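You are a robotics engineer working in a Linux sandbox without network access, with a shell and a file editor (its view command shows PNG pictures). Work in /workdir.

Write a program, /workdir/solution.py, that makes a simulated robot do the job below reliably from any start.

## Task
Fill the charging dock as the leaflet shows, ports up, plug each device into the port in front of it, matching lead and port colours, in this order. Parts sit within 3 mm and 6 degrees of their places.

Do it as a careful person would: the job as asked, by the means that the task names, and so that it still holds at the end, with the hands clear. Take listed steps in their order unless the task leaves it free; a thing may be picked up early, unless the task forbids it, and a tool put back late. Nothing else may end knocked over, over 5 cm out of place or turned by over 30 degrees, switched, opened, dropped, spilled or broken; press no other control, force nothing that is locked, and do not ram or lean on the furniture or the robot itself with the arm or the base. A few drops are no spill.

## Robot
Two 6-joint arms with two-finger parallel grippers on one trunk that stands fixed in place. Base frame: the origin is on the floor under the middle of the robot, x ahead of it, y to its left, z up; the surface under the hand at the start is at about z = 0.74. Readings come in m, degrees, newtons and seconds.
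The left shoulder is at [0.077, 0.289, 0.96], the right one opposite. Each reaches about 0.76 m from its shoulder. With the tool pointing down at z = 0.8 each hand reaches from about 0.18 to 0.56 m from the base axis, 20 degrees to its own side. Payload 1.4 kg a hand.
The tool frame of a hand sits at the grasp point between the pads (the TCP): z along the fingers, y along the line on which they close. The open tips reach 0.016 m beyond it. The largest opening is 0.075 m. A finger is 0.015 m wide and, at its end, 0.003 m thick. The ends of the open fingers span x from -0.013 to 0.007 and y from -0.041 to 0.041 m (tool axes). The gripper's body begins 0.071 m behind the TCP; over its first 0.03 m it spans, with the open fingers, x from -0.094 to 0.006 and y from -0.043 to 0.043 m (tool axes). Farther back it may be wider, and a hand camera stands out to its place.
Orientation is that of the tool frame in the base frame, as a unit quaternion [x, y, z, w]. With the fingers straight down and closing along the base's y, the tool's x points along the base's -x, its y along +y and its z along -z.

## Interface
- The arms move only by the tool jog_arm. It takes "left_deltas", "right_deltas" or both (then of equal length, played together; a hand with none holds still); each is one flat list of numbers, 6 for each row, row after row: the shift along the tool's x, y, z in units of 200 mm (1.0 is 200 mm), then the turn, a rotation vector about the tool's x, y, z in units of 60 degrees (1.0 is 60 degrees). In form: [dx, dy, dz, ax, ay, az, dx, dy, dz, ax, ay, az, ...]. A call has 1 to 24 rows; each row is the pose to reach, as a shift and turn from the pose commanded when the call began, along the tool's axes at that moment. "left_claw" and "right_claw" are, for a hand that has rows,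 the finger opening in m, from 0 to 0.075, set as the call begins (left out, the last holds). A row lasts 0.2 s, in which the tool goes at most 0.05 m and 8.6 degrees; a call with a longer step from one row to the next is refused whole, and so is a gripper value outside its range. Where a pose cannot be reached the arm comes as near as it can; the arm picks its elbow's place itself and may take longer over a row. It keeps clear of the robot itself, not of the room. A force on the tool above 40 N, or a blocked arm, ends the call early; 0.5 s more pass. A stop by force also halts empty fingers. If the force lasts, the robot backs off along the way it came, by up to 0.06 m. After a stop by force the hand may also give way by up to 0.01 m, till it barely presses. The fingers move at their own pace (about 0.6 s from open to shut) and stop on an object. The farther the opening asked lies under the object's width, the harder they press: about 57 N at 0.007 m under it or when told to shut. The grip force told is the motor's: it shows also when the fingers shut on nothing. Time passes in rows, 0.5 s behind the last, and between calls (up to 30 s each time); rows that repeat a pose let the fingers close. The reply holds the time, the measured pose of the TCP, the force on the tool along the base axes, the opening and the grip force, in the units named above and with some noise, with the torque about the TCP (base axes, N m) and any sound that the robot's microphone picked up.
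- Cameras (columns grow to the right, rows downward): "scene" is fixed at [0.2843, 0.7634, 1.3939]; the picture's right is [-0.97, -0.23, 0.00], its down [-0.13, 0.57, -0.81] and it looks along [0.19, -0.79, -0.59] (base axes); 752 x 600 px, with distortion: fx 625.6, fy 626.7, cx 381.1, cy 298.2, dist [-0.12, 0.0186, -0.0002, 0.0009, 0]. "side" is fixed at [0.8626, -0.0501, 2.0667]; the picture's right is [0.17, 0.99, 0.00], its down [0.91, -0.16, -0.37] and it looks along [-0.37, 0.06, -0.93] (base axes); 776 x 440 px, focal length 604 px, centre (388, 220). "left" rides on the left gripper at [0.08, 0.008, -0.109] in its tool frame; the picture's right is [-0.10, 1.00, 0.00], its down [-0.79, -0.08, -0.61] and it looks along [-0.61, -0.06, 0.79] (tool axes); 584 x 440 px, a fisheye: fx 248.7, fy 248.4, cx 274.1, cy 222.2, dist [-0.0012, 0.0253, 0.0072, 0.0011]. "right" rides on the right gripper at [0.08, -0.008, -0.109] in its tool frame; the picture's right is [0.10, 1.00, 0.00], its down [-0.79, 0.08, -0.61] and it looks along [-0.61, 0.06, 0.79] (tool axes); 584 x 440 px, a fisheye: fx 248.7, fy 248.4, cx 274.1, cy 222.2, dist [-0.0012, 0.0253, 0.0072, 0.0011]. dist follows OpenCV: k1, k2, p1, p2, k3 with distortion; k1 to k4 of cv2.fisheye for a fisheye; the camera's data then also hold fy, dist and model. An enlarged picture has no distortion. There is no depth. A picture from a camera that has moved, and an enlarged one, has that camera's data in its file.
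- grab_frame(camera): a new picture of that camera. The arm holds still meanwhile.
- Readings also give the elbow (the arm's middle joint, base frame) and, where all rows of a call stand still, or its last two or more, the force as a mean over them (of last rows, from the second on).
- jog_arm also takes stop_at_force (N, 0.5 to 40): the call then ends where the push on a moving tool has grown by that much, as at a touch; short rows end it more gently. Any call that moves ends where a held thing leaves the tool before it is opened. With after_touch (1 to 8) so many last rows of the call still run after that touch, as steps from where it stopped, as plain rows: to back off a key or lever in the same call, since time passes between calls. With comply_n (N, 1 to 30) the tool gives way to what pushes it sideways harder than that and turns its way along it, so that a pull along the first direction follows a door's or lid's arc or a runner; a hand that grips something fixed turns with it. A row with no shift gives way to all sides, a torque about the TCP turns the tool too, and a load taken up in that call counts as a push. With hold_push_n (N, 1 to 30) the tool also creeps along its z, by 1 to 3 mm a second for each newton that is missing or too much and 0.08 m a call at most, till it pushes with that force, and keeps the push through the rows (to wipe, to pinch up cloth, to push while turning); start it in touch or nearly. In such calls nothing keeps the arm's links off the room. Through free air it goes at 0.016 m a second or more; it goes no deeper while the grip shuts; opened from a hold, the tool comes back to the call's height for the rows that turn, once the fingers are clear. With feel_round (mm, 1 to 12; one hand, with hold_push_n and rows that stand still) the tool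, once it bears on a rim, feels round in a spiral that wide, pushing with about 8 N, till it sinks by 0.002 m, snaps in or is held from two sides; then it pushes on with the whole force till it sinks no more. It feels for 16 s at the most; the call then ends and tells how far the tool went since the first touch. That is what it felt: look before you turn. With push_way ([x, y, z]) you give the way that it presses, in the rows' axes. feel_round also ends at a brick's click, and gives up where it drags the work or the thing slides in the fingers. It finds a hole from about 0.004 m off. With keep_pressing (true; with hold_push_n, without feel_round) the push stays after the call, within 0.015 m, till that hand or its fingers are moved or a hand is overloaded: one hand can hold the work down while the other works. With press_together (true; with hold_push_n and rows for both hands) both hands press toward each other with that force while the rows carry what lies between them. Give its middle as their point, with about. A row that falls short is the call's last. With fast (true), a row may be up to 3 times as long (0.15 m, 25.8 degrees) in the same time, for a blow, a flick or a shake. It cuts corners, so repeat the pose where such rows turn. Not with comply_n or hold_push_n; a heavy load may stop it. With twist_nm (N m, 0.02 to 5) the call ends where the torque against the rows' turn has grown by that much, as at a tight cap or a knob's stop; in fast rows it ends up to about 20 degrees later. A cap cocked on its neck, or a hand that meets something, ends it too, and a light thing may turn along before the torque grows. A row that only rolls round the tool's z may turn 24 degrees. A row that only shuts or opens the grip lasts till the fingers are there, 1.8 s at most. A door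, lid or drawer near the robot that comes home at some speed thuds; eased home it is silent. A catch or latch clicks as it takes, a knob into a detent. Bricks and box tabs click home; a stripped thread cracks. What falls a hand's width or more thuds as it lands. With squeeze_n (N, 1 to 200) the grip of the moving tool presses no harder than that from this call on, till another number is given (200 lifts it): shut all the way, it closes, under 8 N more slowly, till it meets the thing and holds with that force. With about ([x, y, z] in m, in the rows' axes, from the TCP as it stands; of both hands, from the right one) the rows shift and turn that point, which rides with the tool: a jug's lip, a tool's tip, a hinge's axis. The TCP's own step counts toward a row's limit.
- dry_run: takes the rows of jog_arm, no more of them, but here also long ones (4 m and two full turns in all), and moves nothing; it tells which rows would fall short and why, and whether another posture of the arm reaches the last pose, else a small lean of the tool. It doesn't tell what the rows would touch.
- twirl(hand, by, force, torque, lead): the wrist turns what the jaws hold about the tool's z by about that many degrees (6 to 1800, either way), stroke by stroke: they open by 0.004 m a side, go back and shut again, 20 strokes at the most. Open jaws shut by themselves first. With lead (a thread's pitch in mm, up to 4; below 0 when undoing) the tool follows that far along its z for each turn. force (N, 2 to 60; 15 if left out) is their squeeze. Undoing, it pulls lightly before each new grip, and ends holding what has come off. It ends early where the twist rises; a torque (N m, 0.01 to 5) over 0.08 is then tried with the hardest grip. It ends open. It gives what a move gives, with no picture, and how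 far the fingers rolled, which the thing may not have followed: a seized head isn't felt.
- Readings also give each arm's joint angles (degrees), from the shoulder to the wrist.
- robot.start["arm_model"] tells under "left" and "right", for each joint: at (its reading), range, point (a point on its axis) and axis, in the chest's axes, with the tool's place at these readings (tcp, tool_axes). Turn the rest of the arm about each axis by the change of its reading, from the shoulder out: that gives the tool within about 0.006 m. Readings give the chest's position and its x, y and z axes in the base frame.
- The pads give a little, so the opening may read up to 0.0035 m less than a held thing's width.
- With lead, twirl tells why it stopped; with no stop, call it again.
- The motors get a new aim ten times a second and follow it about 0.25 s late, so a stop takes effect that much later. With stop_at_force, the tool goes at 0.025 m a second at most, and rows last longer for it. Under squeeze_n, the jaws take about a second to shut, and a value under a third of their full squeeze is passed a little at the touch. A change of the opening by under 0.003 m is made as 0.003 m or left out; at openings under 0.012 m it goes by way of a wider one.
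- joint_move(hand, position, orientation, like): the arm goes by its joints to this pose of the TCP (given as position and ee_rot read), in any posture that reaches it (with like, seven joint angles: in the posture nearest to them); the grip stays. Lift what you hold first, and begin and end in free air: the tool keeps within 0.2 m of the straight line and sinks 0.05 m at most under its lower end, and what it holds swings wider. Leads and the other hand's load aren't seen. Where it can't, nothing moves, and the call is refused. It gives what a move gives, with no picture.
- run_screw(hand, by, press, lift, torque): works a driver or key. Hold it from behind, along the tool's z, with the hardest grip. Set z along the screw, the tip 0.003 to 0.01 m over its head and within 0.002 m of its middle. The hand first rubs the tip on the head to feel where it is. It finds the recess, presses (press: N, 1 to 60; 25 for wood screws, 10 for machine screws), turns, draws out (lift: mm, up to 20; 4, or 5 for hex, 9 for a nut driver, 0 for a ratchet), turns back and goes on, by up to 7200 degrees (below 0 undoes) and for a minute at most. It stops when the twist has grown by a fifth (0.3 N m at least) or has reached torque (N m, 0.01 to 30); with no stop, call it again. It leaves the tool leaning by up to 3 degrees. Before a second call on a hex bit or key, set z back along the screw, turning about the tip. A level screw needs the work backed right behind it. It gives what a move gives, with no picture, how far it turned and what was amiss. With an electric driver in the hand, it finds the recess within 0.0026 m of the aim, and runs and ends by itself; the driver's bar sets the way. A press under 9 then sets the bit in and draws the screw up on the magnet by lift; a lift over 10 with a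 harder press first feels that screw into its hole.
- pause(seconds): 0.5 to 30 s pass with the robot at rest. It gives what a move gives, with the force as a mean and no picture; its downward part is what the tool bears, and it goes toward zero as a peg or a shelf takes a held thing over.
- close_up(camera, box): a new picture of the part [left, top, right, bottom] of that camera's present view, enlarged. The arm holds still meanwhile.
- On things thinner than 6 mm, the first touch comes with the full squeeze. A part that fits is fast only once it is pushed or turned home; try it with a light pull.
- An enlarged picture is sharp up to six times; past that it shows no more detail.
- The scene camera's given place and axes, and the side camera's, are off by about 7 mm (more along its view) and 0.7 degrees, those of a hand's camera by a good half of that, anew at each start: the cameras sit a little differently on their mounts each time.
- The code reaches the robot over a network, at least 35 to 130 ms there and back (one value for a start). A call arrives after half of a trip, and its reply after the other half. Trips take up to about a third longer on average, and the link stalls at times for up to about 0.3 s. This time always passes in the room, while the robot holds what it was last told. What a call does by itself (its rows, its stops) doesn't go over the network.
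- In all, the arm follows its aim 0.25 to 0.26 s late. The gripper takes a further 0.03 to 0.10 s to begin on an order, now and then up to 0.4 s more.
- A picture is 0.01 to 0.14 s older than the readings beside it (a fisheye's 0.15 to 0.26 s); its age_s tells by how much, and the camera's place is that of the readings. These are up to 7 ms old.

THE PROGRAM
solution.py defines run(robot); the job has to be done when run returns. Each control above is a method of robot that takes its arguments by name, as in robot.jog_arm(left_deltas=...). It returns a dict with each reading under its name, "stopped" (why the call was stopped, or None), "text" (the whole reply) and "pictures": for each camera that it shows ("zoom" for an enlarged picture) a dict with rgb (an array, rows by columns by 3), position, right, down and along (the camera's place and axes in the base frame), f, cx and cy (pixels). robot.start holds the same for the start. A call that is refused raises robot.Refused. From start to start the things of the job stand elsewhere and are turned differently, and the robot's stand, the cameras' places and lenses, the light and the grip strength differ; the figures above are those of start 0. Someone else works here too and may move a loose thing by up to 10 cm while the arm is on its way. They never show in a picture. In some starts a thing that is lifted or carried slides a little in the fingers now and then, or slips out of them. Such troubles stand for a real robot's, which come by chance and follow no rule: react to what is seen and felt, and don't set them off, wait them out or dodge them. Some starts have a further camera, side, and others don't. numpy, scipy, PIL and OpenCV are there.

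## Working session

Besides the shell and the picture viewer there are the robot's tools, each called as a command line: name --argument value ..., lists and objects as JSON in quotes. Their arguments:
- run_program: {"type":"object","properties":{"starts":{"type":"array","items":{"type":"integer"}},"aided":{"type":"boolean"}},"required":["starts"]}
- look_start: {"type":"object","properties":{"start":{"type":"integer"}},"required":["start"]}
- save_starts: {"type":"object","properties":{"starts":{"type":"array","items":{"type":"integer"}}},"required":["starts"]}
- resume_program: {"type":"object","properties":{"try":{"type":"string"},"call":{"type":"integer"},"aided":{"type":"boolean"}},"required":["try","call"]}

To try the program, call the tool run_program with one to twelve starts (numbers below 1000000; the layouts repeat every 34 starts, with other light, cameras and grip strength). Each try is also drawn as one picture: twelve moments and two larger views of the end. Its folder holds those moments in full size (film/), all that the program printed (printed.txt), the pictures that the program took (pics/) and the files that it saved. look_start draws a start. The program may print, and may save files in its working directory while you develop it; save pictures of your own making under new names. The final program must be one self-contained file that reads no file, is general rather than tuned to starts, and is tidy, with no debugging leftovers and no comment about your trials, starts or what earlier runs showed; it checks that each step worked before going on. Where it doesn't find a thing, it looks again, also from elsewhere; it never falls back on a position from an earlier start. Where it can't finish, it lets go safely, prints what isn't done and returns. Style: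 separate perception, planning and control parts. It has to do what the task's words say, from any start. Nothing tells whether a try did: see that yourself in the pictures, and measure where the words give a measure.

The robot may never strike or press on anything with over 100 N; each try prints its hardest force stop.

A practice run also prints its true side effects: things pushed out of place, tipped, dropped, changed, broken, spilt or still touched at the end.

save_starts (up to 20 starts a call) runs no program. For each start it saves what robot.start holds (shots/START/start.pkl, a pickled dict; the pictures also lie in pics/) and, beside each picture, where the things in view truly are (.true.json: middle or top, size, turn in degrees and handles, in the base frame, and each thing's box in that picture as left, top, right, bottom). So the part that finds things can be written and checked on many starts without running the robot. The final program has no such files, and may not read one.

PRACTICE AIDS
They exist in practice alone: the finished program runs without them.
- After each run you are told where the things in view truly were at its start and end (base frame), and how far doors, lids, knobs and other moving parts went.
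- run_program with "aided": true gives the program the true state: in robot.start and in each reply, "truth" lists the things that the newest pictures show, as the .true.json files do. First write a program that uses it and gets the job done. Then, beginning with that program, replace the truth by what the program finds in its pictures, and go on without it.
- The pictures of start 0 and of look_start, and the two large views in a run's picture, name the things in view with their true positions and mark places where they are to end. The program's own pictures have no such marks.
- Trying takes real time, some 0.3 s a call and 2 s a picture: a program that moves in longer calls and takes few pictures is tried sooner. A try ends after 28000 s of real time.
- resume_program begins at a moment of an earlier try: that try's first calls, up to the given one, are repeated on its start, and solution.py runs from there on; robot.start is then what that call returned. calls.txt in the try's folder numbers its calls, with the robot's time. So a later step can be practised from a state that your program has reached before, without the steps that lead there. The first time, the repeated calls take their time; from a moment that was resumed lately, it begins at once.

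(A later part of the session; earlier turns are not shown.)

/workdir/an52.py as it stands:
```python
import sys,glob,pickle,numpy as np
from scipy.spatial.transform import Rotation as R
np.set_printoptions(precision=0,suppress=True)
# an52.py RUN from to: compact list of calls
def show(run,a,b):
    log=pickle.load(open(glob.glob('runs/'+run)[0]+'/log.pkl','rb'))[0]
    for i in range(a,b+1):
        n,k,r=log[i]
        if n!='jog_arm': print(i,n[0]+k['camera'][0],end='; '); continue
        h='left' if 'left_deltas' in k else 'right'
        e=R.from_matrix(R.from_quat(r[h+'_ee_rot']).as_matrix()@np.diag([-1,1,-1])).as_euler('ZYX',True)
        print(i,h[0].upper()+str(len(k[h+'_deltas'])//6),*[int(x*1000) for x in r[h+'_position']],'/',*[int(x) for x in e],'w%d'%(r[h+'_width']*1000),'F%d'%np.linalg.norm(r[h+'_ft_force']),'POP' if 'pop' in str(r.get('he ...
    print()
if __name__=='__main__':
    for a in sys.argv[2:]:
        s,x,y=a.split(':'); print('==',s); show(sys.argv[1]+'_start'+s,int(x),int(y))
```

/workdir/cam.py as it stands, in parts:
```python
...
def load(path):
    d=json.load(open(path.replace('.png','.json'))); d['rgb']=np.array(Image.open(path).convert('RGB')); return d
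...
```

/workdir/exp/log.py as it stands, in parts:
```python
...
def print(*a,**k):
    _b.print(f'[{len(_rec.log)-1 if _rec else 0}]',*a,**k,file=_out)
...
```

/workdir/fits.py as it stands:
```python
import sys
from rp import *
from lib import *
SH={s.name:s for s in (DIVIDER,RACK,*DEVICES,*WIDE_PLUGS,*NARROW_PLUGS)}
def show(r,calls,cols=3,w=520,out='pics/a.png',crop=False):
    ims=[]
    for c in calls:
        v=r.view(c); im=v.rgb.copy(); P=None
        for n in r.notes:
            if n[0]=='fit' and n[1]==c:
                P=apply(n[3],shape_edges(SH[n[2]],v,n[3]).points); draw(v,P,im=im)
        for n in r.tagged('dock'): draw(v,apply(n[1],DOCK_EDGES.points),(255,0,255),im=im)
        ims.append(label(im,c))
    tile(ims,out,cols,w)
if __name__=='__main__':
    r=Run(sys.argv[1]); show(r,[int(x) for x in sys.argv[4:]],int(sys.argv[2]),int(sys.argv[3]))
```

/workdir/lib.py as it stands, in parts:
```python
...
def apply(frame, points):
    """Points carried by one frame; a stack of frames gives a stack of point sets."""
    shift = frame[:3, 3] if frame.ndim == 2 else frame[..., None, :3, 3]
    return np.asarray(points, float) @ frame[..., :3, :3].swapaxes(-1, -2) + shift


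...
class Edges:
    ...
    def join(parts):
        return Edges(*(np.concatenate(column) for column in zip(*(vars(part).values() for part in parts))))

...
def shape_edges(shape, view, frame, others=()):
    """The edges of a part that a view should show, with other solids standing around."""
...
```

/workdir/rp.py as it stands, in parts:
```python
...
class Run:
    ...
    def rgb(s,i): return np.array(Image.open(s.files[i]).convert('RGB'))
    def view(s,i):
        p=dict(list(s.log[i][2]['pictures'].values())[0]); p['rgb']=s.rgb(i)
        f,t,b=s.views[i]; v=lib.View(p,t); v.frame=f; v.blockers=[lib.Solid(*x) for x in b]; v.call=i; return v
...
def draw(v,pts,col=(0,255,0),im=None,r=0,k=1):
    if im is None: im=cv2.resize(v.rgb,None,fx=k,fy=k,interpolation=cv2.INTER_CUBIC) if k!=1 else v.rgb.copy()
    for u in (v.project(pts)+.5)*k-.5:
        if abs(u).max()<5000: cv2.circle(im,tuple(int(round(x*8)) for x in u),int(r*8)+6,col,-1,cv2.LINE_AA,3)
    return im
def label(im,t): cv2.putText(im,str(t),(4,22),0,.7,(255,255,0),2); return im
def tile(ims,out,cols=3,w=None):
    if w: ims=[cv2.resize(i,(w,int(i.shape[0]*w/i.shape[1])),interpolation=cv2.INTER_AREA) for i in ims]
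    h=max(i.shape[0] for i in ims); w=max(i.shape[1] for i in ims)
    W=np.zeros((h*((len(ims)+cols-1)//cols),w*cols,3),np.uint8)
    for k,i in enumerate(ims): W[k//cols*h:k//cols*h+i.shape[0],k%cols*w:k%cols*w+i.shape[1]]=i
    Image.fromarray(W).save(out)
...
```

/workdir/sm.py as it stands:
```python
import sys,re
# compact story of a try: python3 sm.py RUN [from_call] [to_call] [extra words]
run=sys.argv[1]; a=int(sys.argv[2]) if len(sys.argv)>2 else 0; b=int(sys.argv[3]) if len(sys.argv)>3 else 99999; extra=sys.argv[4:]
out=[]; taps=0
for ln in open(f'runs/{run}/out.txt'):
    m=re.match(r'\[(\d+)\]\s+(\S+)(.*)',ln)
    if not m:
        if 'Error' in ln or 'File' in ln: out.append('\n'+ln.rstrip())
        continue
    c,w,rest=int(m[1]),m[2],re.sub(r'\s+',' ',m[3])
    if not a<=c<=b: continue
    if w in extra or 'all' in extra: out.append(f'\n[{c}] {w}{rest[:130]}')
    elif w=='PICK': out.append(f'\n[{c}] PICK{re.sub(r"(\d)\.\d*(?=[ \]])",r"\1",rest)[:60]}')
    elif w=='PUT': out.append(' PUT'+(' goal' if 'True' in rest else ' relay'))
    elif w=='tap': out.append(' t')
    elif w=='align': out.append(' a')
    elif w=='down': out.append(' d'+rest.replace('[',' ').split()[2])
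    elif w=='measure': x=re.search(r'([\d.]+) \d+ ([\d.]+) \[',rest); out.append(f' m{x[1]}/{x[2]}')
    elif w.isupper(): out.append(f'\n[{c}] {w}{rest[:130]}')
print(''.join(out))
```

View /workdir/pics/a.png

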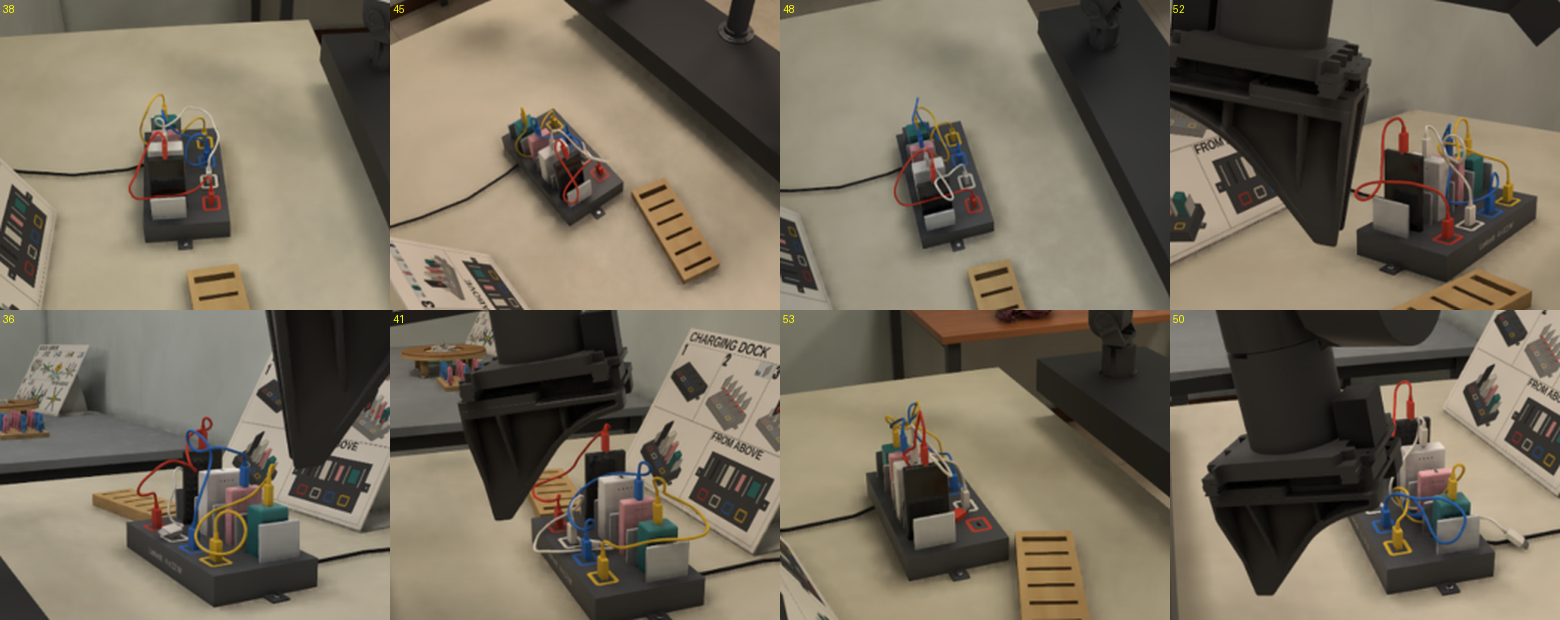

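```bash
cd /workdir && cat > an53.py <<'EOF'
import sys,re,glob
# hand-overs: offered fits, taken, first gauge after
for d in sorted(glob.glob('runs/'+sys.argv[1])):
    L=[re.sub(r'\s+',' ',l).replace('[ ','[') for l in open(d+'/out.txt')]
    name=''
    for i,l in enumerate(L):
        if ' PICK ' in l: name=''.join(w[0] for w in l.split()[2:4])
        if ' PASS ' in l:
            o=[d[-2:],l.split()[0],name,l.split()[2][0]]
            for m in L[i+1:i+12]:
                t=m.replace('[',' ').replace(']',' ').split()
                if t[1]=='offered': o.append('o%s:%s(%s)'%(t[0],t[2],' '.join('%.0f'%float(x) for x in t[4:6]+t[7:10])))
                if t[1]=='taken': o.append('t%.1f/%.1f'%(float(t[2]),float(t[3])))
                if t[1]=='gauge': o.append('g%s(%s)'%(t[6],' '.join('%.0f'%float(x) for x in t[9:15]))); break
                if t[1]=='SETBACK': o.append('<'+' '.join(t[3:8])+'>'); break
                if t[1]=='PASS': break
            if len(sys.argv)<3 or '<' in o[-1]: print(*o)
EOF
python3 an53.py '028*' | sed 's/-0 /0 /g; s/-0)/0)/g' | awk 'NR%2==0 || /</' | cut -c1-130
```

```text
36 [588] nr l o593:0.17(0 0 0 -1 0) <narrow red plug is not>
36 [972] nb r o977:0.78(3 0 0 1 0) o980:0.76(-1 -1 0 -1 0) t11.7/12.9 g0.84(0 0 0 0 0 0)
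36 [1412] nr l o1417:0.73(-1 0 1 0 0) o1419:0.77(1 -1 1 0 0) t11.7/12.9
37 [450] wr l o455:0.91(-1 2 -1 0 0) o458:0.91(0 -1 -1 0 0) t16.1/16.8 g0.88(-1 0 -1 0 0 0)
37 [884] nb r o888:0.74(3 -1 0 0 0) o890:0.93(0 -1 0 -1 0) t11.8/12.9 g0.68(0 0 1 0 0 0)
37 [1078] nw l <narrow white plug slipped out>
38 [575] wr r <pose is out of reach>
38 [579] wr r <pose is out of reach>
38 [867] nw r <narrow white plug slipped out>
38 [1158] wr r o1162:0.68(0 -2 3 -1 0) o1164:0.78(0 0 1 -1 0) t8.1/9.0 g0.58(0 0 0 1 0 0)
38 [1271] nw r o1276:0.79(0 2 -2 2 0) o1279:0.74(1 0 1 1 0) t12.2/12.9 g0.84(0 0 0 0 0 0)
41 [814] wr r o819:0.68(0 -2 1 1 0) o821:0.65(0 0 0 1 0) t16.2/16.8 g0.86(1 0 0 0 0 0)
41 [1091] nw r o1097:0.75(1 1 2 1 1) o1100:0.84(0 0 1 1 0) t12.2/12.9 g0.85(0 0 -1 0 0 0)
41 [1338] wy l o1343:0.53(1 1 1 0 -2) o1345:0.8(0 0 0 -1 0) t15.8/16.8 g0.58(-1 0 1 0 2 0)
41 [1436] ny l o1443:0.72(-1 0 0 -2 2) o1446:0.57(0 0 0 -1 0) t12.6/12.9 g0.69(-5 0 1 -1 8 0)
41 [1513] nb l o1518:0.75(0 0 -1 0 1) o1521:0.67(-1 -1 1 1 0) t12.2/12.9 g0.83(0 0 1 0 0 0)
44 [699] nw r o702:0.53(1 0 0 0 -1) o704:0.72(0 0 0 0 0) t11.8/12.9 g0.72(2 0 2 -1 -2 -1)
44 [840] nb l o844:0.44(0 -2 -1 0 0) o846:0.46(0 0 0 1 0) t12.8/12.9 g0.15(0 0 0 0 0 0)
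44 [893] nb r o898:0.5(3 0 0 1 1) o901:0.57(1 -3 0 0 -3) t16.0/12.9 <left hand missed the narrow>
44 [907] nb r o912:0.49(1 1 0 0 2) o915:0.66(0 -5 -2 2 -5) t16.4/12.9 <left hand missed the narrow>
45 [694] nw r o698:0.52(-2 -4 0 4 -1) o700:0.44(0 1 1 1 -1) t7.7/7.5 g0.51(0 9 -7 24 0 1)
45 [713] nw l o720:0.39(6 5 -5 6 2) <narrow white plug is not>
45 [881] nb l o886:0.71(0 0 2 2 1) o889:0.86(0 0 1 -1 -1) t12.0/12.9 g0.77(0 0 0 0 0 0)
47 [646] nr r o649:0.73(3 -1 0 0 -1) o652:0.77(0 0 0 1 0) t12.1/12.9 g0.81(0 0 0 0 0 0)
47 [810] ww r <left arm was stopped: out>
47 [926] nb r o930:0.66(1 -2 2 1 0) o933:0.83(0 0 2 1 0) t12.1/12.9 g0.92(0 0 0 0 0 0)
47 [1467] ww r <left arm was stopped: out>
47 [1473] ww r o1480:0.79(2 0 -5 1 0) o1483:0.84(3 -2 -2 0 0) t16.4/16.8 <place for the wide white>
48 [768] nw r o773:0.81(3 0 -2 2 0) o775:0.91(0 1 0 1 0) t11.8/12.9 g0.73(1 0 -1 0 0 0)
48 [1519] ny r o1524:0.55(5 -2 4 3 -2) o1527:0.71(0 -1 1 1 2) t11.7/12.9
48 [1554] ny r o1561:0.56(1 3 -8 -3 -1) o1563:0.7(1 0 -1 1 1) t11.6/12.9
50 [487] wr l o492:0.79(1 -3 2 1 0) o495:0.73(0 0 0 0 0) t16.0/16.8 g0.8(1 0 0 0 0 0)
50 [708] nw r o712:0.35(-1 0 0 1 1) <narrow white plug is not>
50 [713] nw r o717:0.47(-1 1 0 0 1) o719:0.42(0 0 0 1 0) t6.8/12.9 <left hand missed the narrow>
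50 [1239] ny r o1243:0.59(4 0 1 -2 1) o1245:0.62(-2 -2 1 0 0) t6.8/7.5
51 [410] wr r o415:0.69(-2 2 0 -1 1) o418:0.7(0 0 1 0 0) t16.0/16.8 g0.9(1 0 -1 0 0 0)
51 [796] nw r o799:0.77(4 3 -1 4 0) o801:0.71(0 -1 0 0 0) t12.3/12.9 g0.68(0 0 0 0 0 0)
51 [1038] wy r o1041:0.8(-1 0 0 1 0) o1044:0.56(0 -1 0 1 1) t8.4/9.0 g0.78(0 -1 -1 0 0 0)
51 [1081] wy l o1087:0.49(-1 2 9 -1 2) o1089:0.51(1 1 6 1 0) t1.1/16.8 <right hand missed the wide>
52 [447] nr r o451:0.8(2 0 0 0 -1) o454:0.83(-1 -2 0 0 0) t12.2/12.9 g0.73(0 0 0 0 0 0)
52 [641] nw r o644:0.37(-2 2 2 2 -1) <narrow white plug is not>
52 [645] nw r o650:0.42(-3 3 3 0 1) o653:0.38(0 -1 -3 2 3) <narrow white plug is not>
52 [681] nw l o687:0.78(-1 6 -2 0 0) o689:0.66(0 0 -2 -1 1) t0.0/12.9 <right hand missed the narrow>
52 [694] nw l o698:0.75(0 6 -1 1 0) o700:0.58(0 0 -2 -1 1) t0.0/12.9 <right hand missed the narrow>
52 [956] ny r o960:0.77(1 1 0 0 -1) o962:0.87(0 -1 1 0 0) t12.1/12.9 g0.8(0 0 0 0 0 0)
53 [467] wr r o472:0.65(0 -2 0 1 0) o474:0.6(1 0 1 2 0) t16.3/16.8 g0.74(1 0 0 0 0 0)
53 [579] nr l o584:0.38(0 -4 -4 -1 -1) <narrow red plug is not>
53 [778] nw r o782:0.66(2 -1 4 -4 1) o784:0.77(0 0 -4 4 -1) t11.8/12.9 g0.6(0 0 0 0 0 0)
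53 [1284] ny l o1289:0.53(-1 -1 0 0 0) o1292:0.72(1 0 -11 -3 -1) t12.2/12.9 g0.75(0 0 0 0 0 0)
```

```bash
cd /workdir && cat > mf.py <<'EOF'
"""mf.py BATCH cols width start:call ...: fits of several tries in one picture"""
import sys
from fits import *
R={}; ims=[]
for a in sys.argv[4:]:
    s,c=a.split(':'); c=int(c)
    if s not in R: R[s]=Run(sys.argv[1]+'_start'+s)
    r=R[s]; v=r.view(c); im=v.rgb.copy()
    for n in r.notes:
        if n[0]=='fit' and n[1]==c: draw(v,apply(n[3],shape_edges(SH[n[2]],v,n[3]).points),im=im)
    k=max(im.shape[:2]); im=np.pad(im,((0,k-im.shape[0]),(0,k-im.shape[1]),(0,0))); im=cv2.resize(im,(400,400),interpolation=cv2.INTER_AREA)
    ims.append(label(im,a))
tile(ims,'pics/a.png',int(sys.argv[2]),int(sys.argv[3]))
EOF
python3 mf.py 028 5 310 36:593 44:844 44:898 44:915 45:698 45:720 50:712 50:719 51:1087 52:644 52:687 52:700 53:584 48:1527 48:1561
```

```text
(no output)
```

View /workdir/pics/a.png

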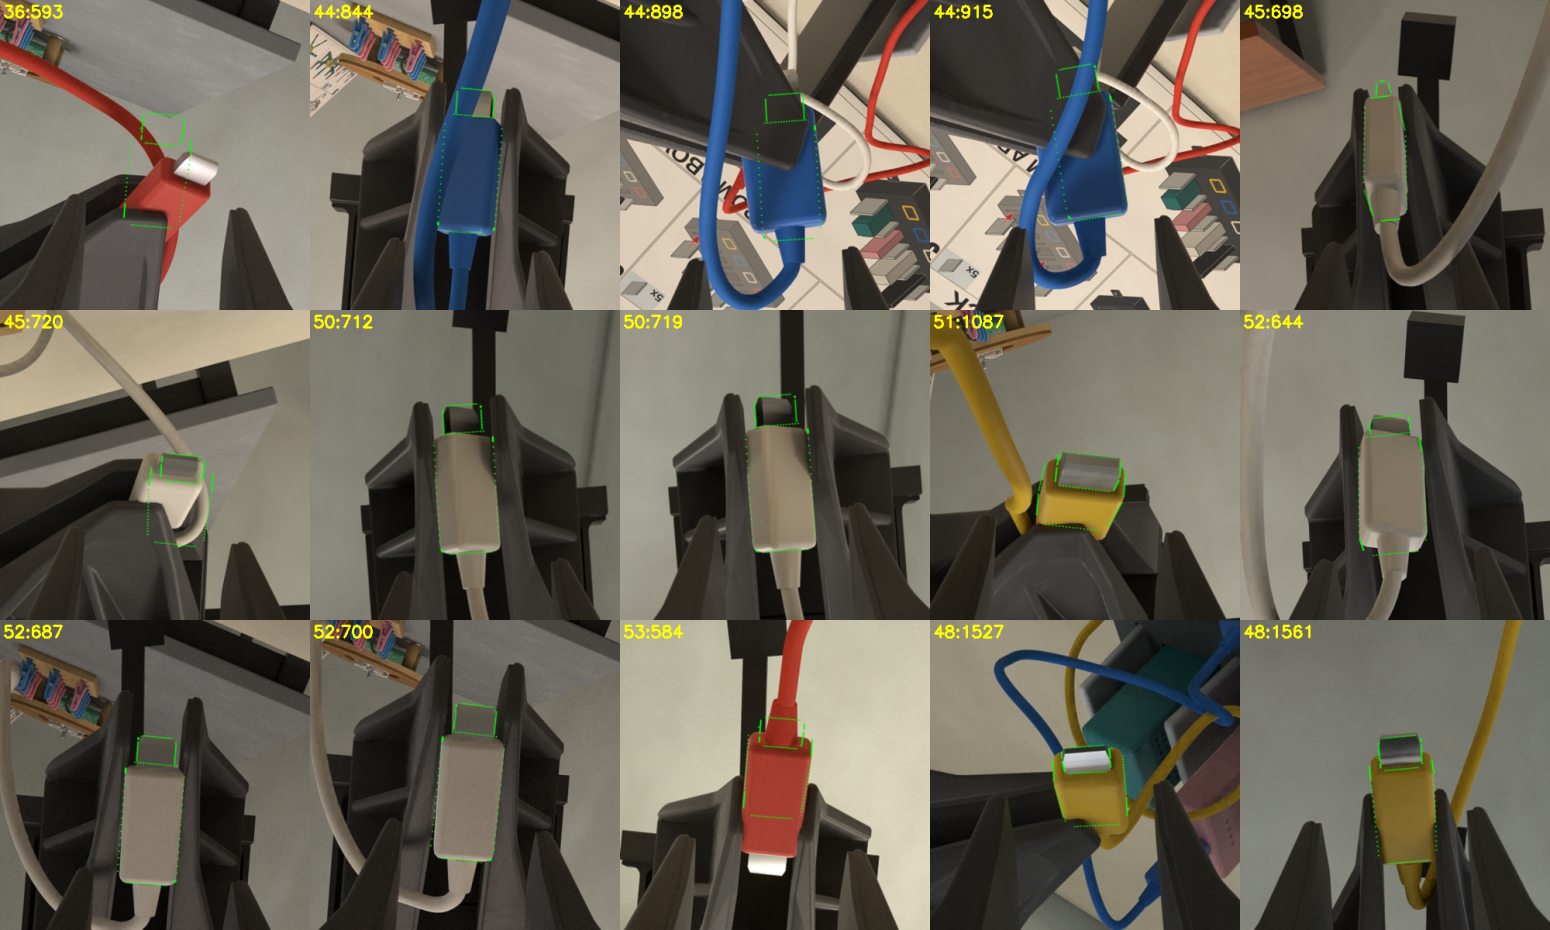

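```bash
cd /workdir && cat > an54.py <<'EOF'
import sys,glob,pickle,re,numpy as np
from an52 import show
for d in sorted(glob.glob('runs/'+sys.argv[1])):
    log=pickle.load(open(d+'/log.pkl','rb'))[0]
    for i,(n,k,r) in enumerate(log):
        if n=='jog_arm' and 'out of reach' in r.get('text',''):
            h='left' if 'left_deltas' in k else 'right'; o='right' if h=='left' else 'left'
            t=[l for l in r['text'].split('\n') if 'out of reach' in l][0]
            print(d[-2:],i,h[0],len(k[h+'_deltas'])//6,t[:170]); print('     ',[int(x) for x in r[h+'_joint angles']],[int(x*1000) for x in r[h+'_position']],[int(x*1000) for x in r[o+'_position']])
EOF
python3 an54.py '028*' | sed 's/, /,/g'
```

```text
36 587 l 8 left hand out of reach,approached as far as the arm can: row 4 (row 4: joint 4 at its end (1 is at the shoulder); short by 0.003 m and 4.0 degrees)
      [24,58,0,30,86,75,-69] [506,90,918] [362,58,1031]
44 1140 r 9 right hand out of reach,approached as far as the arm can: row 8 (row 8: the arm would meet the robot's body; short by 0.014 m and 3.0 degrees)
      [8,-10,0,142,65,96,84] [173,-258,869] [258,527,991]
45 712 l 8 left hand out of reach,approached as far as the arm can: row 4 (row 4: joint 4 at its end (1 is at the shoulder); short by 0.004 m and 2.0 degrees)
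      [31,64,0,18,82,73,-56] [509,16,918] [376,9,991]
47 736 l 13 left hand out of reach,approached as far as the arm can: row 4 (row 4: the arm would meet the robot's body; short by 0.008 m and 0.0 degrees)
      [69,78,0,22,67,69,-71] [236,-235,780] [237,-521,990]
47 760 l 13 left hand out of reach,approached as far as the arm can: row 3 (row 3: the arm would meet the robot's body; short by 0.007 m and 0.0 degrees)
      [69,77,0,24,67,68,-71] [234,-234,782] [237,-520,991]
47 783 l 13 left hand out of reach,approached as far as the arm can: row 3 (row 3: the arm would meet the robot's body; short by 0.008 m and 0.0 degrees)
      [69,75,0,29,65,69,-71] [233,-232,784] [239,-522,991]
47 815 l 3 left hand out of reach,approached as far as the arm can: row 2 (row 2: joint 4 at its end (1 is at the shoulder); short by 0.005 m and 2.0 degrees)
      [19,37,0,83,83,33,97] [356,20,973] [317,-15,934]
47 1472 l 3 left hand out of reach,approached as far as the arm can: row 1 (row 1: joint 4 at its end (1 is at the shoulder); short by 0.004 m and 2.0 degrees)
      [19,38,0,83,83,33,96] [358,22,973] [316,-12,936]
48 975 r 8 right hand out of reach,approached as far as the arm can: row 7 (row 7: the arm would meet the robot's body; short by 0.005 m and 1.0 degrees)
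      [36,23,0,138,-28,122,28] [417,-121,804] [454,4,934]
48 1127 r 8 right hand out of reach,approached as far as the arm can: row 7 (row 7: the arm would meet the robot's body; short by 0.004 m and 1.0 degrees)
      [38,27,0,143,-47,126,26] [423,-116,806] [426,2,923]
48 1128 r 9 right hand out of reach,approached as far as the arm can: row 8 (row 8: the arm would meet the robot's body; short by 0.026 m and 6.0 degrees)
      [39,27,0,143,-45,127,26] [422,-115,806] [426,2,924]
48 1353 l 17 left hand out of reach,approached as far as the arm can: row 15 (row 15: the arm would meet the robot's body; short by 0.009 m and 1.0 degrees)
      [71,56,0,68,18,129,44] [318,-226,814] [225,-514,996]
51 1080 l 3 left hand out of reach,approached as far as the arm can: row 2 (row 2: the arm can't take that pose from this posture; short by 0.004 m and 2.0 degrees)
      [47,76,0,16,66,71,-40] [427,-145,834] [339,-184,936]
```

```bash
cd /workdir && for a in "41 1228 1237" "41 1387 1395" "51 456 464" "53 1230 1243" "52 672 693" "50 700 708" "52 632 641"; do set -- $a; python3 sm.py 028_start$1 $2 $3 all | grep -E "PICK|measure|gripped|taken" | cut -c1-110; done; python3 an52.py 028 52:686:692; python3 sm.py 028_start48 868 915 all | grep -v -E "home|File" | cut -c1-110
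```

```text
[1228] PICK narrow blue plug 25.1 right [-96.04 0. 0. ] 0.016
[1231] measure narrow blue plug 0.82 111 1.0 [ 0.54 -0.65 -0.89 -0.67 -1.09 -1.34]
[1235] gripped 11.9 12.9 [-1.6 0.4 1.7]
[1387] PICK narrow yellow plug 21.8 right [46.91 -6.51 -0. ] 0.016
[1390] measure narrow yellow plug 0.57 89 1.0 [ 1.21 0.44 0.62 1.9 -3.49 -43.03]
[1394] gripped 11.9 12.9 [ 0.2 -1. 1.4]
[456] PICK narrow red plug 16.0 right [-2.17 20. -0. ] 0.016
[459] measure narrow red plug 0.74 116 1.0 [ 0.45 0.35 -0.73 1.7 -0.8 2.93]
[463] gripped 12.0 12.9 [-1.5 -1.1 1.2]
[1230] PICK narrow yellow plug 25.0 right [ 56.22 -43.13 -0. ] 0.007
[1233] measure narrow yellow plug 0.51 80 1.0 [ -1.55 4.26 -3.93 0.45 1.28 -15.59]
[1235] measure narrow yellow plug 0.59 72 1.0 [-1.11 -0.75 0.92 -0.36 1.36 -4.37]
[1237] measure narrow yellow plug 0.4 62 1.0 [ 0.46 0.39 -1.34 -1.87 -0.7 9.89]
[1242] gripped 11.799999999999999 7.5 [0.1 0.2 1.3]
[672] PICK narrow white plug 13.6 left [24.65 0. 0. ] 0.016
[676] measure narrow white plug 0.56 87 1.0 [-1.04 -0.98 -0. -4.61 -1.79 25.85]
[680] gripped 12.0 12.9 [0.5 0.6 2. ]
[691] taken 0.0 12.9 [ 0.1 -0.8 -0.6]
[700] PICK narrow white plug 13.8 right [40.06 0. 0. ] 0.016
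[703] measure narrow white plug 0.68 104 1.0 [-0.68 0.65 1.76 1.77 0.88 -7.87]
[707] gripped 13.700000000000001 12.9 [-0.8 -0.3 2.1]
[632] PICK narrow white plug 13.5 right [ 58.29 -20. -0. ] 0.016
[635] measure narrow white plug 0.68 106 0.98 [ 1.11 -0.15 -1.07 1.18 -3.13 8.9 ]
[640] gripped 14.1 12.9 [-2. -2.3 1.7]
== 52
686 R21 319 -65 966 / 112 -59 -25 w24 F1  ; 687 cr; 688 R12 323 -48 961 / 114 -61 -27 w24 F0  ; 689 cr; 690 R12 324 -35 953 / 112 -63 -26 w24 F1  ; 691 R4 326 -35 953 / 113 -63 -26 w0 F1  ; 692 R4 325 -35 953 / 113 -63 -26 w25 F1  ; 

[868] WATCH 41 13 [0.03 0.85 0.53] 0.02
[871] anchor 0.72 112 [-0.19 0.54 0.06 -0.12 -0.06 -0.16]
[871] gauge wide blue plug 1 0.91 79 0.38 [-2.02 -0.08 0.22 0.38 2.53 1.45]
[872] anchor 0.79 131 [ 1.29 0.48 -0.56 -0.06 -0. 0.1 ]
[872] side 0.57 53 [ 1.73 0.06 -0.1 0.09 -2.35 -0.04]
[872] align [-1.76 -0.58 9.48 0.74 0.67 1.93]
[877] anchor 0.59 98 [ 0.34 -0.53 0.24 0.02 0.08 0.07]
[877] gauge wide blue plug 1 0.9 76 0.38 [-1.71 -0. 0.19 -0.26 2.15 1.15]
[878] anchor 0.82 138 [ 1.29 0.54 -0.53 -0.03 0.02 0.12]
[878] side 0.7 62 [ 0.83 0.17 0.55 -0.26 1.56 -0.15]
[881] dip [ 0.01 0.11 8.38 0.54 -0.16 0.35] [-2.4 -1. 5. ]
[882] press 5 [-1.73 -0.23 4.82 0.51 0.36 0.44] [-1.4 0.5 8.7] set()
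[883] press 10 [-3.78 -0.36 2.48 0.11 0.72 0.47] [-3.2 -0.5 15.8] set()
[884] press 15 [-5.46 0.32 -0.24 -0.15 0.98 0.72] [-2.7 -3.2 20.6] set()
[885] press 20 [-9.54 -2.65 -5.89 -0.73 1.82 0.89] [ 0.7 -0.7 23.3] set()
[886] press 24 [-10.82 -2.2 -7.29 -0.81 2.5 1.08] [ 1. -0.5 23.2] set()
[887] press 28 [-12.67 0.01 -9.02 -1.32 2.09 1.23] [ 3.5 -2.3 32.1] set()
[889] down [-0.37 -0.44 4.62 -0.1 0.47 0.37] [-0.7 -0.7 -3.8] False
[891] anchor 0.69 109 [-0.28 1.47 0.1 0.01 -0.01 0.23]
[891] gauge wide blue plug 1 0.83 75 0.5 [-0.09 -0.23 -0.62 0.06 -0.09 -0.09]
[892] anchor 0.78 123 [ 1.31 0.48 -0.58 -0.05 0.01 0.11]
[892] side 0.62 41 [-5.14 -0.09 1.1 -0.32 6.96 0.31]
[892] align [-4.92 -0.76 10.97 0.17 7.02 0.22]
[894] anchor 0.69 115 [-0.81 -0.11 -0.03 0.08 -0.09 -0.24]
[894] gauge wide blue plug 1 0.91 72 0.0 [ 5.21 0.14 -0.37 0.42 -9.05 0.75]
[895] anchor 0.79 114 [ 1.23 0.24 -0.8 0.02 0.01 0.1 ]
[895] side 0.66 60 [ 0.72 -0.02 0.12 0.06 -2.28 -0.06]
[895] align [ 6.34 0.27 9.54 0.79 -11.05 0.99]
[897] anchor 0.6 87 [ 1.21 -1.31 -0.12 0.06 0.15 -0.04]
[897] gauge wide blue plug 1 0.88 70 0.62 [-0.32 -0.03 -0.07 -0.09 0.3 -0.03]
[898] anchor 0.79 132 [ 1.31 0.71 -0.44 -0.05 0. 0.11]
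[898] side 0.8 37 [-2.01 -0.6 2.64 0.39 2.95 0.42]
[898] align [-4.72 0.69 11.56 0.22 2.98 0.54]
[903] anchor 0.75 113 [-0.4 -0.9 0.08 -0.11 -0.22 -0.38]
[903] gauge wide blue plug 1 0.8 64 0.0 [ 0.59 0.63 -2.49 0.18 -0.15 0.13]
[904] anchor 0.79 128 [ 1.21 0.46 -0.68 0.05 -0.02 0.11]
[904] side 0.63 51 [ 2.1 -0.02 -0. 0.03 -3.24 -0.05]
[908] dip [-0.52 0.38 8.48 0.25 -0.21 0.33] [-0.5 0.2 2. ]
[909] press 5 [-2.13 1.19 5.26 0.82 0.02 0.21] [1.8 0.7 4.5] set()
[910] press 10 [-4.33 1.71 2.64 0.78 0.28 0.56] [ 1.7 -0.1 11.3] set()
[911] press 15 [-7.33 0.48 -0.63 0.42 1.07 0.6 ] [-0.5 -2.3 19.3] set()
[912] press 20 [-9.12 -1.74 -4.6 -0.13 1.35 0.44] [ 2. 1.5 20.2] set()
[913] press 24 [-10.02 -1.93 -7. -0.63 1.63 0.44] [-2. -1.9 32.5] set()
[915] down [ 0.04 0.16 8.63 0.27 -0.47 -0.28] [-4.3 -3.1 2.7] False
```

```bash
cd /workdir && grep -E "gauge|side|down" runs/028_start51/out.txt | awk -F'[][]' '$2>495 && $2<560 {printf "%s%s|", $2, substr($3,3,6)}'; echo; grep -E "gauge|side|down" runs/028_start53/out.txt | awk -F'[][]' '$2>790 && $2<840 {printf "%s%s|", $2, substr($3,3,6)}'; echo; grep -E "gauge|side|down" runs/028_start52/out.txt | awk -F'[][]' '$2>1020 && $2<1070 {printf "%s%s|", $2, substr($3,3,6)}'; python3 mf.py 028 4 390 48:877 48:878 48:891 48:892 52:676 52:689 50:703 52:635
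```

```text
507 gauge|508 side |513 gauge|514 side |523 down |525 gauge|526 side |531 gauge|532 side |544 down |546 gauge|547 side |549 gauge|550 side |555 gauge|556 side |
793 gauge|794 side |799 gauge|800 side |812 down |814 gauge|815 side |817 gauge|818 side |820 gauge|821 side |826 gauge|827 side |838 down |
1029 gauge|1030 side |1032 gauge|1033 side |1038 gauge|1039 side |1052 down |1054 gauge|1055 side |1057 gauge|1058 side |1063 gauge|1064 side |
```

View /workdir/pics/a.png

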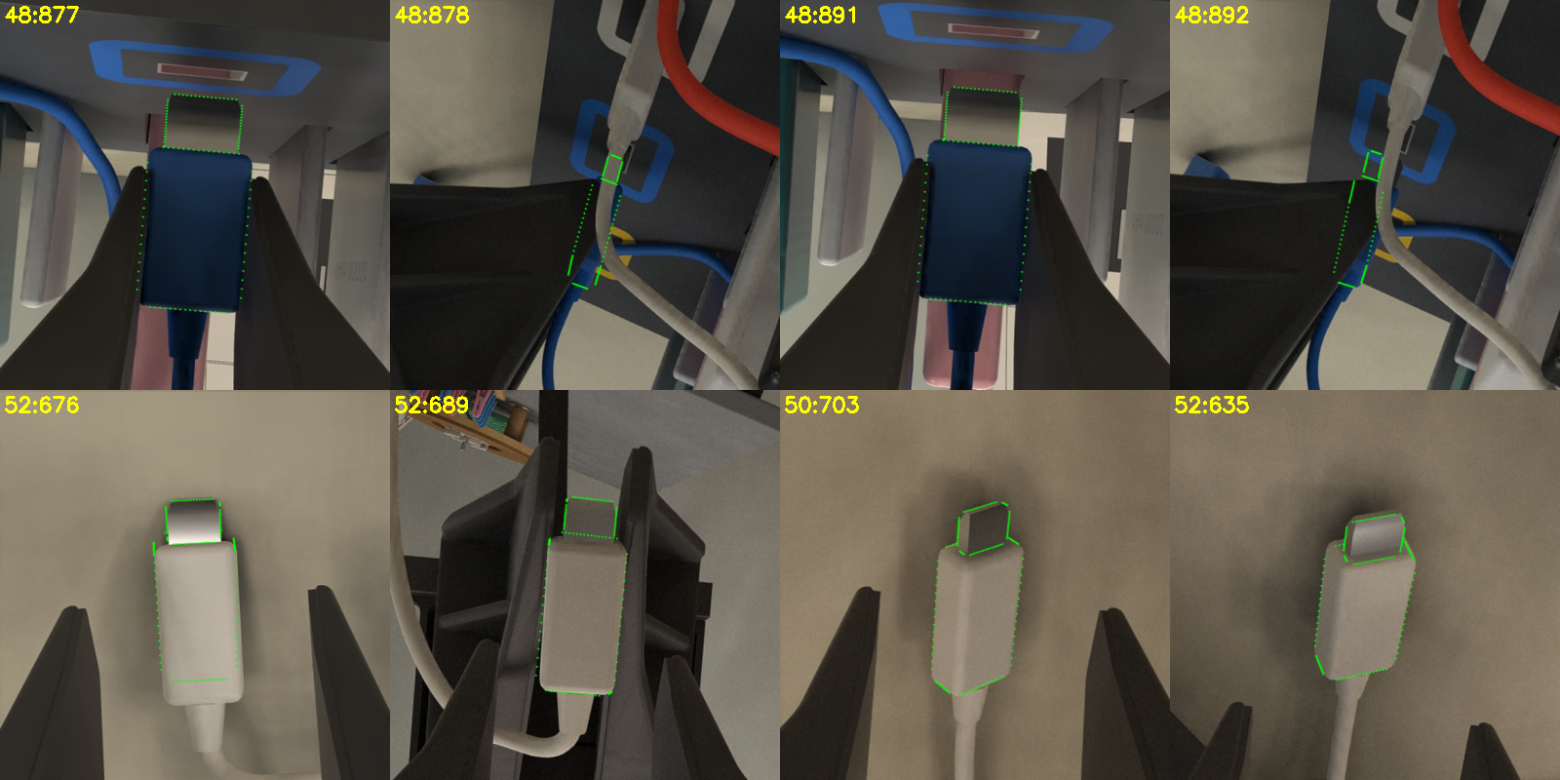

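```bash
cd /workdir && python3 mf.py 028 4 390 51:513 51:514 53:799 53:800 52:1038 52:1039 51:531 51:532; for a in "51 513 523" "53 799 801" "52 1038 1040" "51 620 627"; do set -- $a; python3 sm.py 028_start$1 $2 $3 all | grep -v -E "home|File" | cut -c1-100; done
```

```text
[513] socket 0.47 4 [-3.17 -1.74]
[513] anchor 0.5 21 [ 0.93 -2.4 1.53 0.1 -0. -0.05]
[513] gauge narrow red plug 1 0.77 75 1.0 [ 0.14 -0.05 0.17 0.01 -0.22 0.07]
[514] socket 1.0 3 [-0.1 -1.33]
[514] side 0.68 56 [ 0.66 0.07 -0.66 0.01 0.37 0.02]
[517] dip [-0.48 0.07 7.43 0.32 0.22 0.02] [ 4.2 -3.3 8.6]
[518] press 5 [ 0.29 -2.73 4.64 -0.57 0.12 -0.26] [-0.8 -0.4 17.1] set()
[519] press 10 [ 0.64 -3.88 2.77 -0.94 -0.35 -0.3 ] [-4.8 2.7 22.2] set()
[520] press 15 [ 3.13 -4.87 -3.77 -1.46 -0.91 -0.43] [-2.7 1.3 26.8] set()
[521] press 20 [ 4.39 -6.5 -6.52 -2.2 -1.62 -0.5 ] [-4.8 2. 32.6] set()
[523] down [-0.86 -2.01 6.84 -0.31 0.59 -0.2 ] [-6.5 2.6 3.9] False

[799] socket 0.46 4 [ 0.68 -0.18]
[799] anchor 0.69 45 [ 0.51 0.8 -0.24 0.02 -0.09 -0.12]
[799] gauge narrow white plug 1 0.61 69 0.19 [ 0.33 0.41 -0.38 0.5 -0.21 0. ]
[800] socket 0.77 3 [-1.25 -0.76]
[800] side 0.78 74 [ 0.59 -0.06 0.4 0.02 -0.05 0.02]

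[1038] socket 0.43 4 [ 1.87 -0.24]
[1038] anchor 0.71 44 [ 2.38 2.42 -0.53 0.1 0.53 -0.07]
[1038] gauge narrow white plug 1 0.65 71 0.0 [-0.08 0.09 -0.62 -0.08 -0.07 -0. ]
[1039] socket 0.31 3 [2.6 3.06]
[1039] anchor 0.75 51 [ 0.67 0.93 0.11 0.01 0.05 -0.04]
[1039] side 0.66 63 [ 3.32 -0.7 0.58 -0.35 -4.37 0.32]

[623] dip [-0.78 -0.63 4.34 0.09 0.26 0.18] [ 7.2 -4.4 4.8]
[624] press 5 [ 0.05 -0.79 1.55 -0.04 0.26 0.09] [ 4.3 -2.9 9.1] set()
[625] press 10 [ 0.7 -0.82 -1.85 -0.16 -0.32 0.11] [-1.3 0.3 14. ] set()
[626] press 15 [ 2.43 -1.22 -4.65 -0.35 -1.02 -0.21] [-4.1 2.1 21.1] set()
[627] press 20 [ 4.7 -2.91 -10.31 -0.72 -1.49 -0.26] [-0.7 0.4 24.9] {'snap'}
```

View /workdir/pics/a.png

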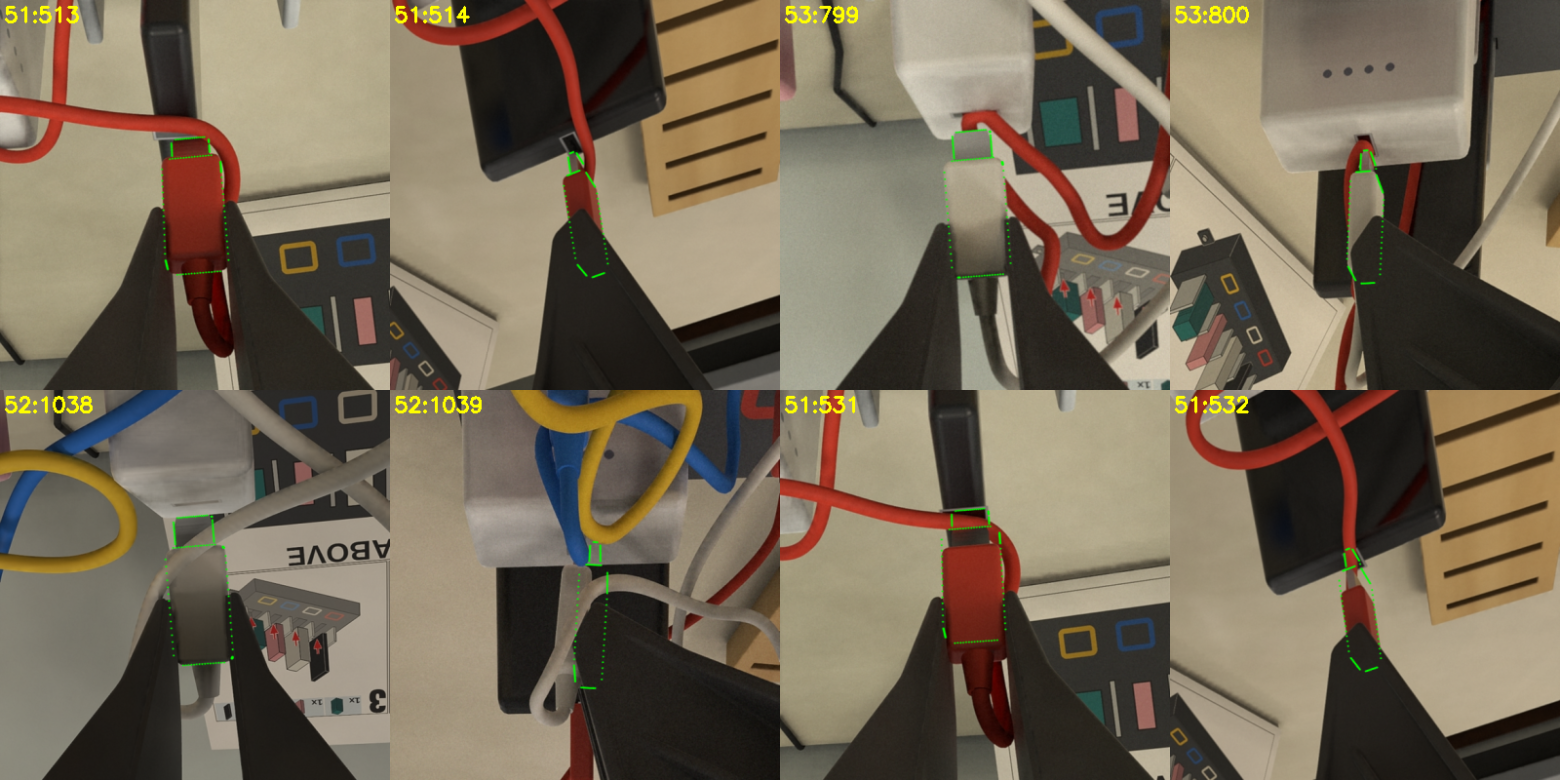

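```bash
cd /workdir && python3 an52.py 028 36:1166:1170 36:1256:1260 36:262:264 41:518:521 37:1076:1084 50:724:725 50:759:761; python3 sm.py 028_start36 1155 1170 all | grep -E "plug |gripped" | cut -c1-110; python3 sm.py 028_start36 205 264 | grep -v File | cut -c1-150;  python3 sm.py 028_start41 470 530 | grep -v File | cut -c1-150; for a in "37 690 710" "47 1000 1064" "51 1093 1124"; do set -- $a; python3 sm.py 028_start$1 $2 $3 all | grep -E " plug |TUG|ASIDE|laid" | cut -c1-110; done
```

```text
== 36
1166 cr; 1167 R2 334 -217 786 / 24 -37 1 w22 F1  ; 1168 R13 335 -217 763 / 25 -37 1 w22 F2  ; 1169 R4 334 -218 758 / 25 -37 1 w22 F25  ; 1170 R4 336 -216 759 / 24 -38 2 w17 F0  STOP; 
== 36
1256 R13 338 -210 763 / 20 -37 1 w23 F0  ; 1257 R10 338 -208 763 / 20 -37 1 w23 F0  ; 1258 R4 337 -208 758 / 20 -37 1 w22 F28  ; 1259 R4 338 -207 759 / 20 -38 1 w14 F2  STOP; 1260 R13 340 -205 759 / 22 -35 0 w14 F8  STOP; 
== 36
262 R4 243 -73 814 / 158 -20 0 w31 F1  ; 263 R7 242 -74 837 / 158 -20 0 w31 F3  ; 264 R18 300 -72 858 / 132 -14 0 w0 F1  STOP; 
== 41
518 R14 320 -99 812 / 89 -20 1 w47 F1  ; 519 R4 320 -99 812 / 89 -20 1 w31 F1  ; 520 R6 319 -101 834 / 89 -19 2 w31 F3  ; 521 R22 399 -105 881 / 73 -23 -4 w0 F0  STOP; 
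== 37
1076 L4 333 -125 760 / 5 -20 1 w28 F3  ; 1077 L4 333 -127 760 / 6 -20 0 w11 F1  ; 1078 L7 333 -125 782 / 6 -20 1 w11 F1  ; 1079 R4 241 -529 995 / -33 -10 0 w25 F2  ; 1080 L16 359 -75 845 / -27 -33 -30 w11 F2  ; 1081 L16 322 5 930 / -136 -72 48 w7 F3  ; 1082 L12 465 -26 976 / -89 -17 12 w7 F11  ; 1083 cl; 1084 L22 473 318 995 / -31 -13 5 w0 F1  STOP; 
== 50
724 R4 322 -11 938 / 79 -57 21 w7 F2  ; 725 L21 240 508 992 / 27 -9 0 w24 F3  ; 
== 50
759 R16 227 -225 924 / 89 -29 -6 w7 F1  ; 760 cr; 761 R24 262 -226 1057 / 52 -36 -8 w7 F21  STOP; 
[1163] plug narrow yellow plug 1.7 [ 342.19 -214.45 747.46] [0.89 0.45 0. ] -0.5
[1163] PICK narrow yellow plug 17.5 right [ 26.62 -37. -0. ] 0.016
[1166] measure narrow yellow plug 0.73 111 0.95 [-0.53 -0.48 0.3 0.15 -0.5 -8.38]
 t d0.21 m1.0/1.0
[218] PICK speaker 11 left [ 8 -40 0] 0.016 m0.88/0.34 PUT goal
[225] SETBACK no free way for the arm PUT goal
[226] SETBACK no free way for the arm
[227] ASIDE speaker 1.2 [253.63 -72.21 740.27]
[255] PICK speaker 8 right [158 -20 0] 0.016 m0.84/1.0 PUT goal
[264] SETBACK the right arm was stopped: stopped in row 6 (right hand): the held thing left the tool; the commanded pose is now the measured on
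 t t d-0.26 m0.69/0.46 m0.8/1.0
[492] PICK speaker 12 left [-69 -39 0] 0.016 m0.94/1.0 PUT relay a d-1.14 m0.91/1.0
[510] PICK speaker 6 right [ 90 -20 -0] 0.016 m0.87/1.0 PUT goal
[521] SETBACK the right arm was stopped: stopped in row 4 (right hand): the held thing left the tool; the commanded pose is now the measured on
[703] plug narrow white plug 1.15 [397.8 -95.82 747.46] [ 0.98 -0.2 0. ] -0.5
[710] NOTUG 0
[1036] plug wide yellow plug 1.02 [ 443.84 -199.64 758.98] [ 0.12 -0.04 0.99] -0.09
[1057] plug narrow yellow plug 1.01 [480.21 274.23 747.46] [ 0.06 -1. 0. ] -0.5
[1064] NOTUG 0
[1064] PICK wide yellow plug 9.1 right [-17.76 -32.49 -0. ] 0.016
[1094] ASIDE wide yellow plug 1.6 [ 305.13 -202.3 742.5 ]
[1112] plug narrow yellow plug 1.23 [ 491.84 -190.46 745.28] [-0.82 0.05 0.57] 0.82
[1112] plug wide yellow plug 1.16 [ 476.98 -186.69 744.5 ] [ 0.99 -0.11 0. ] -1.0
[1118] NOTUG 0
[1124] NOTUG 0
```

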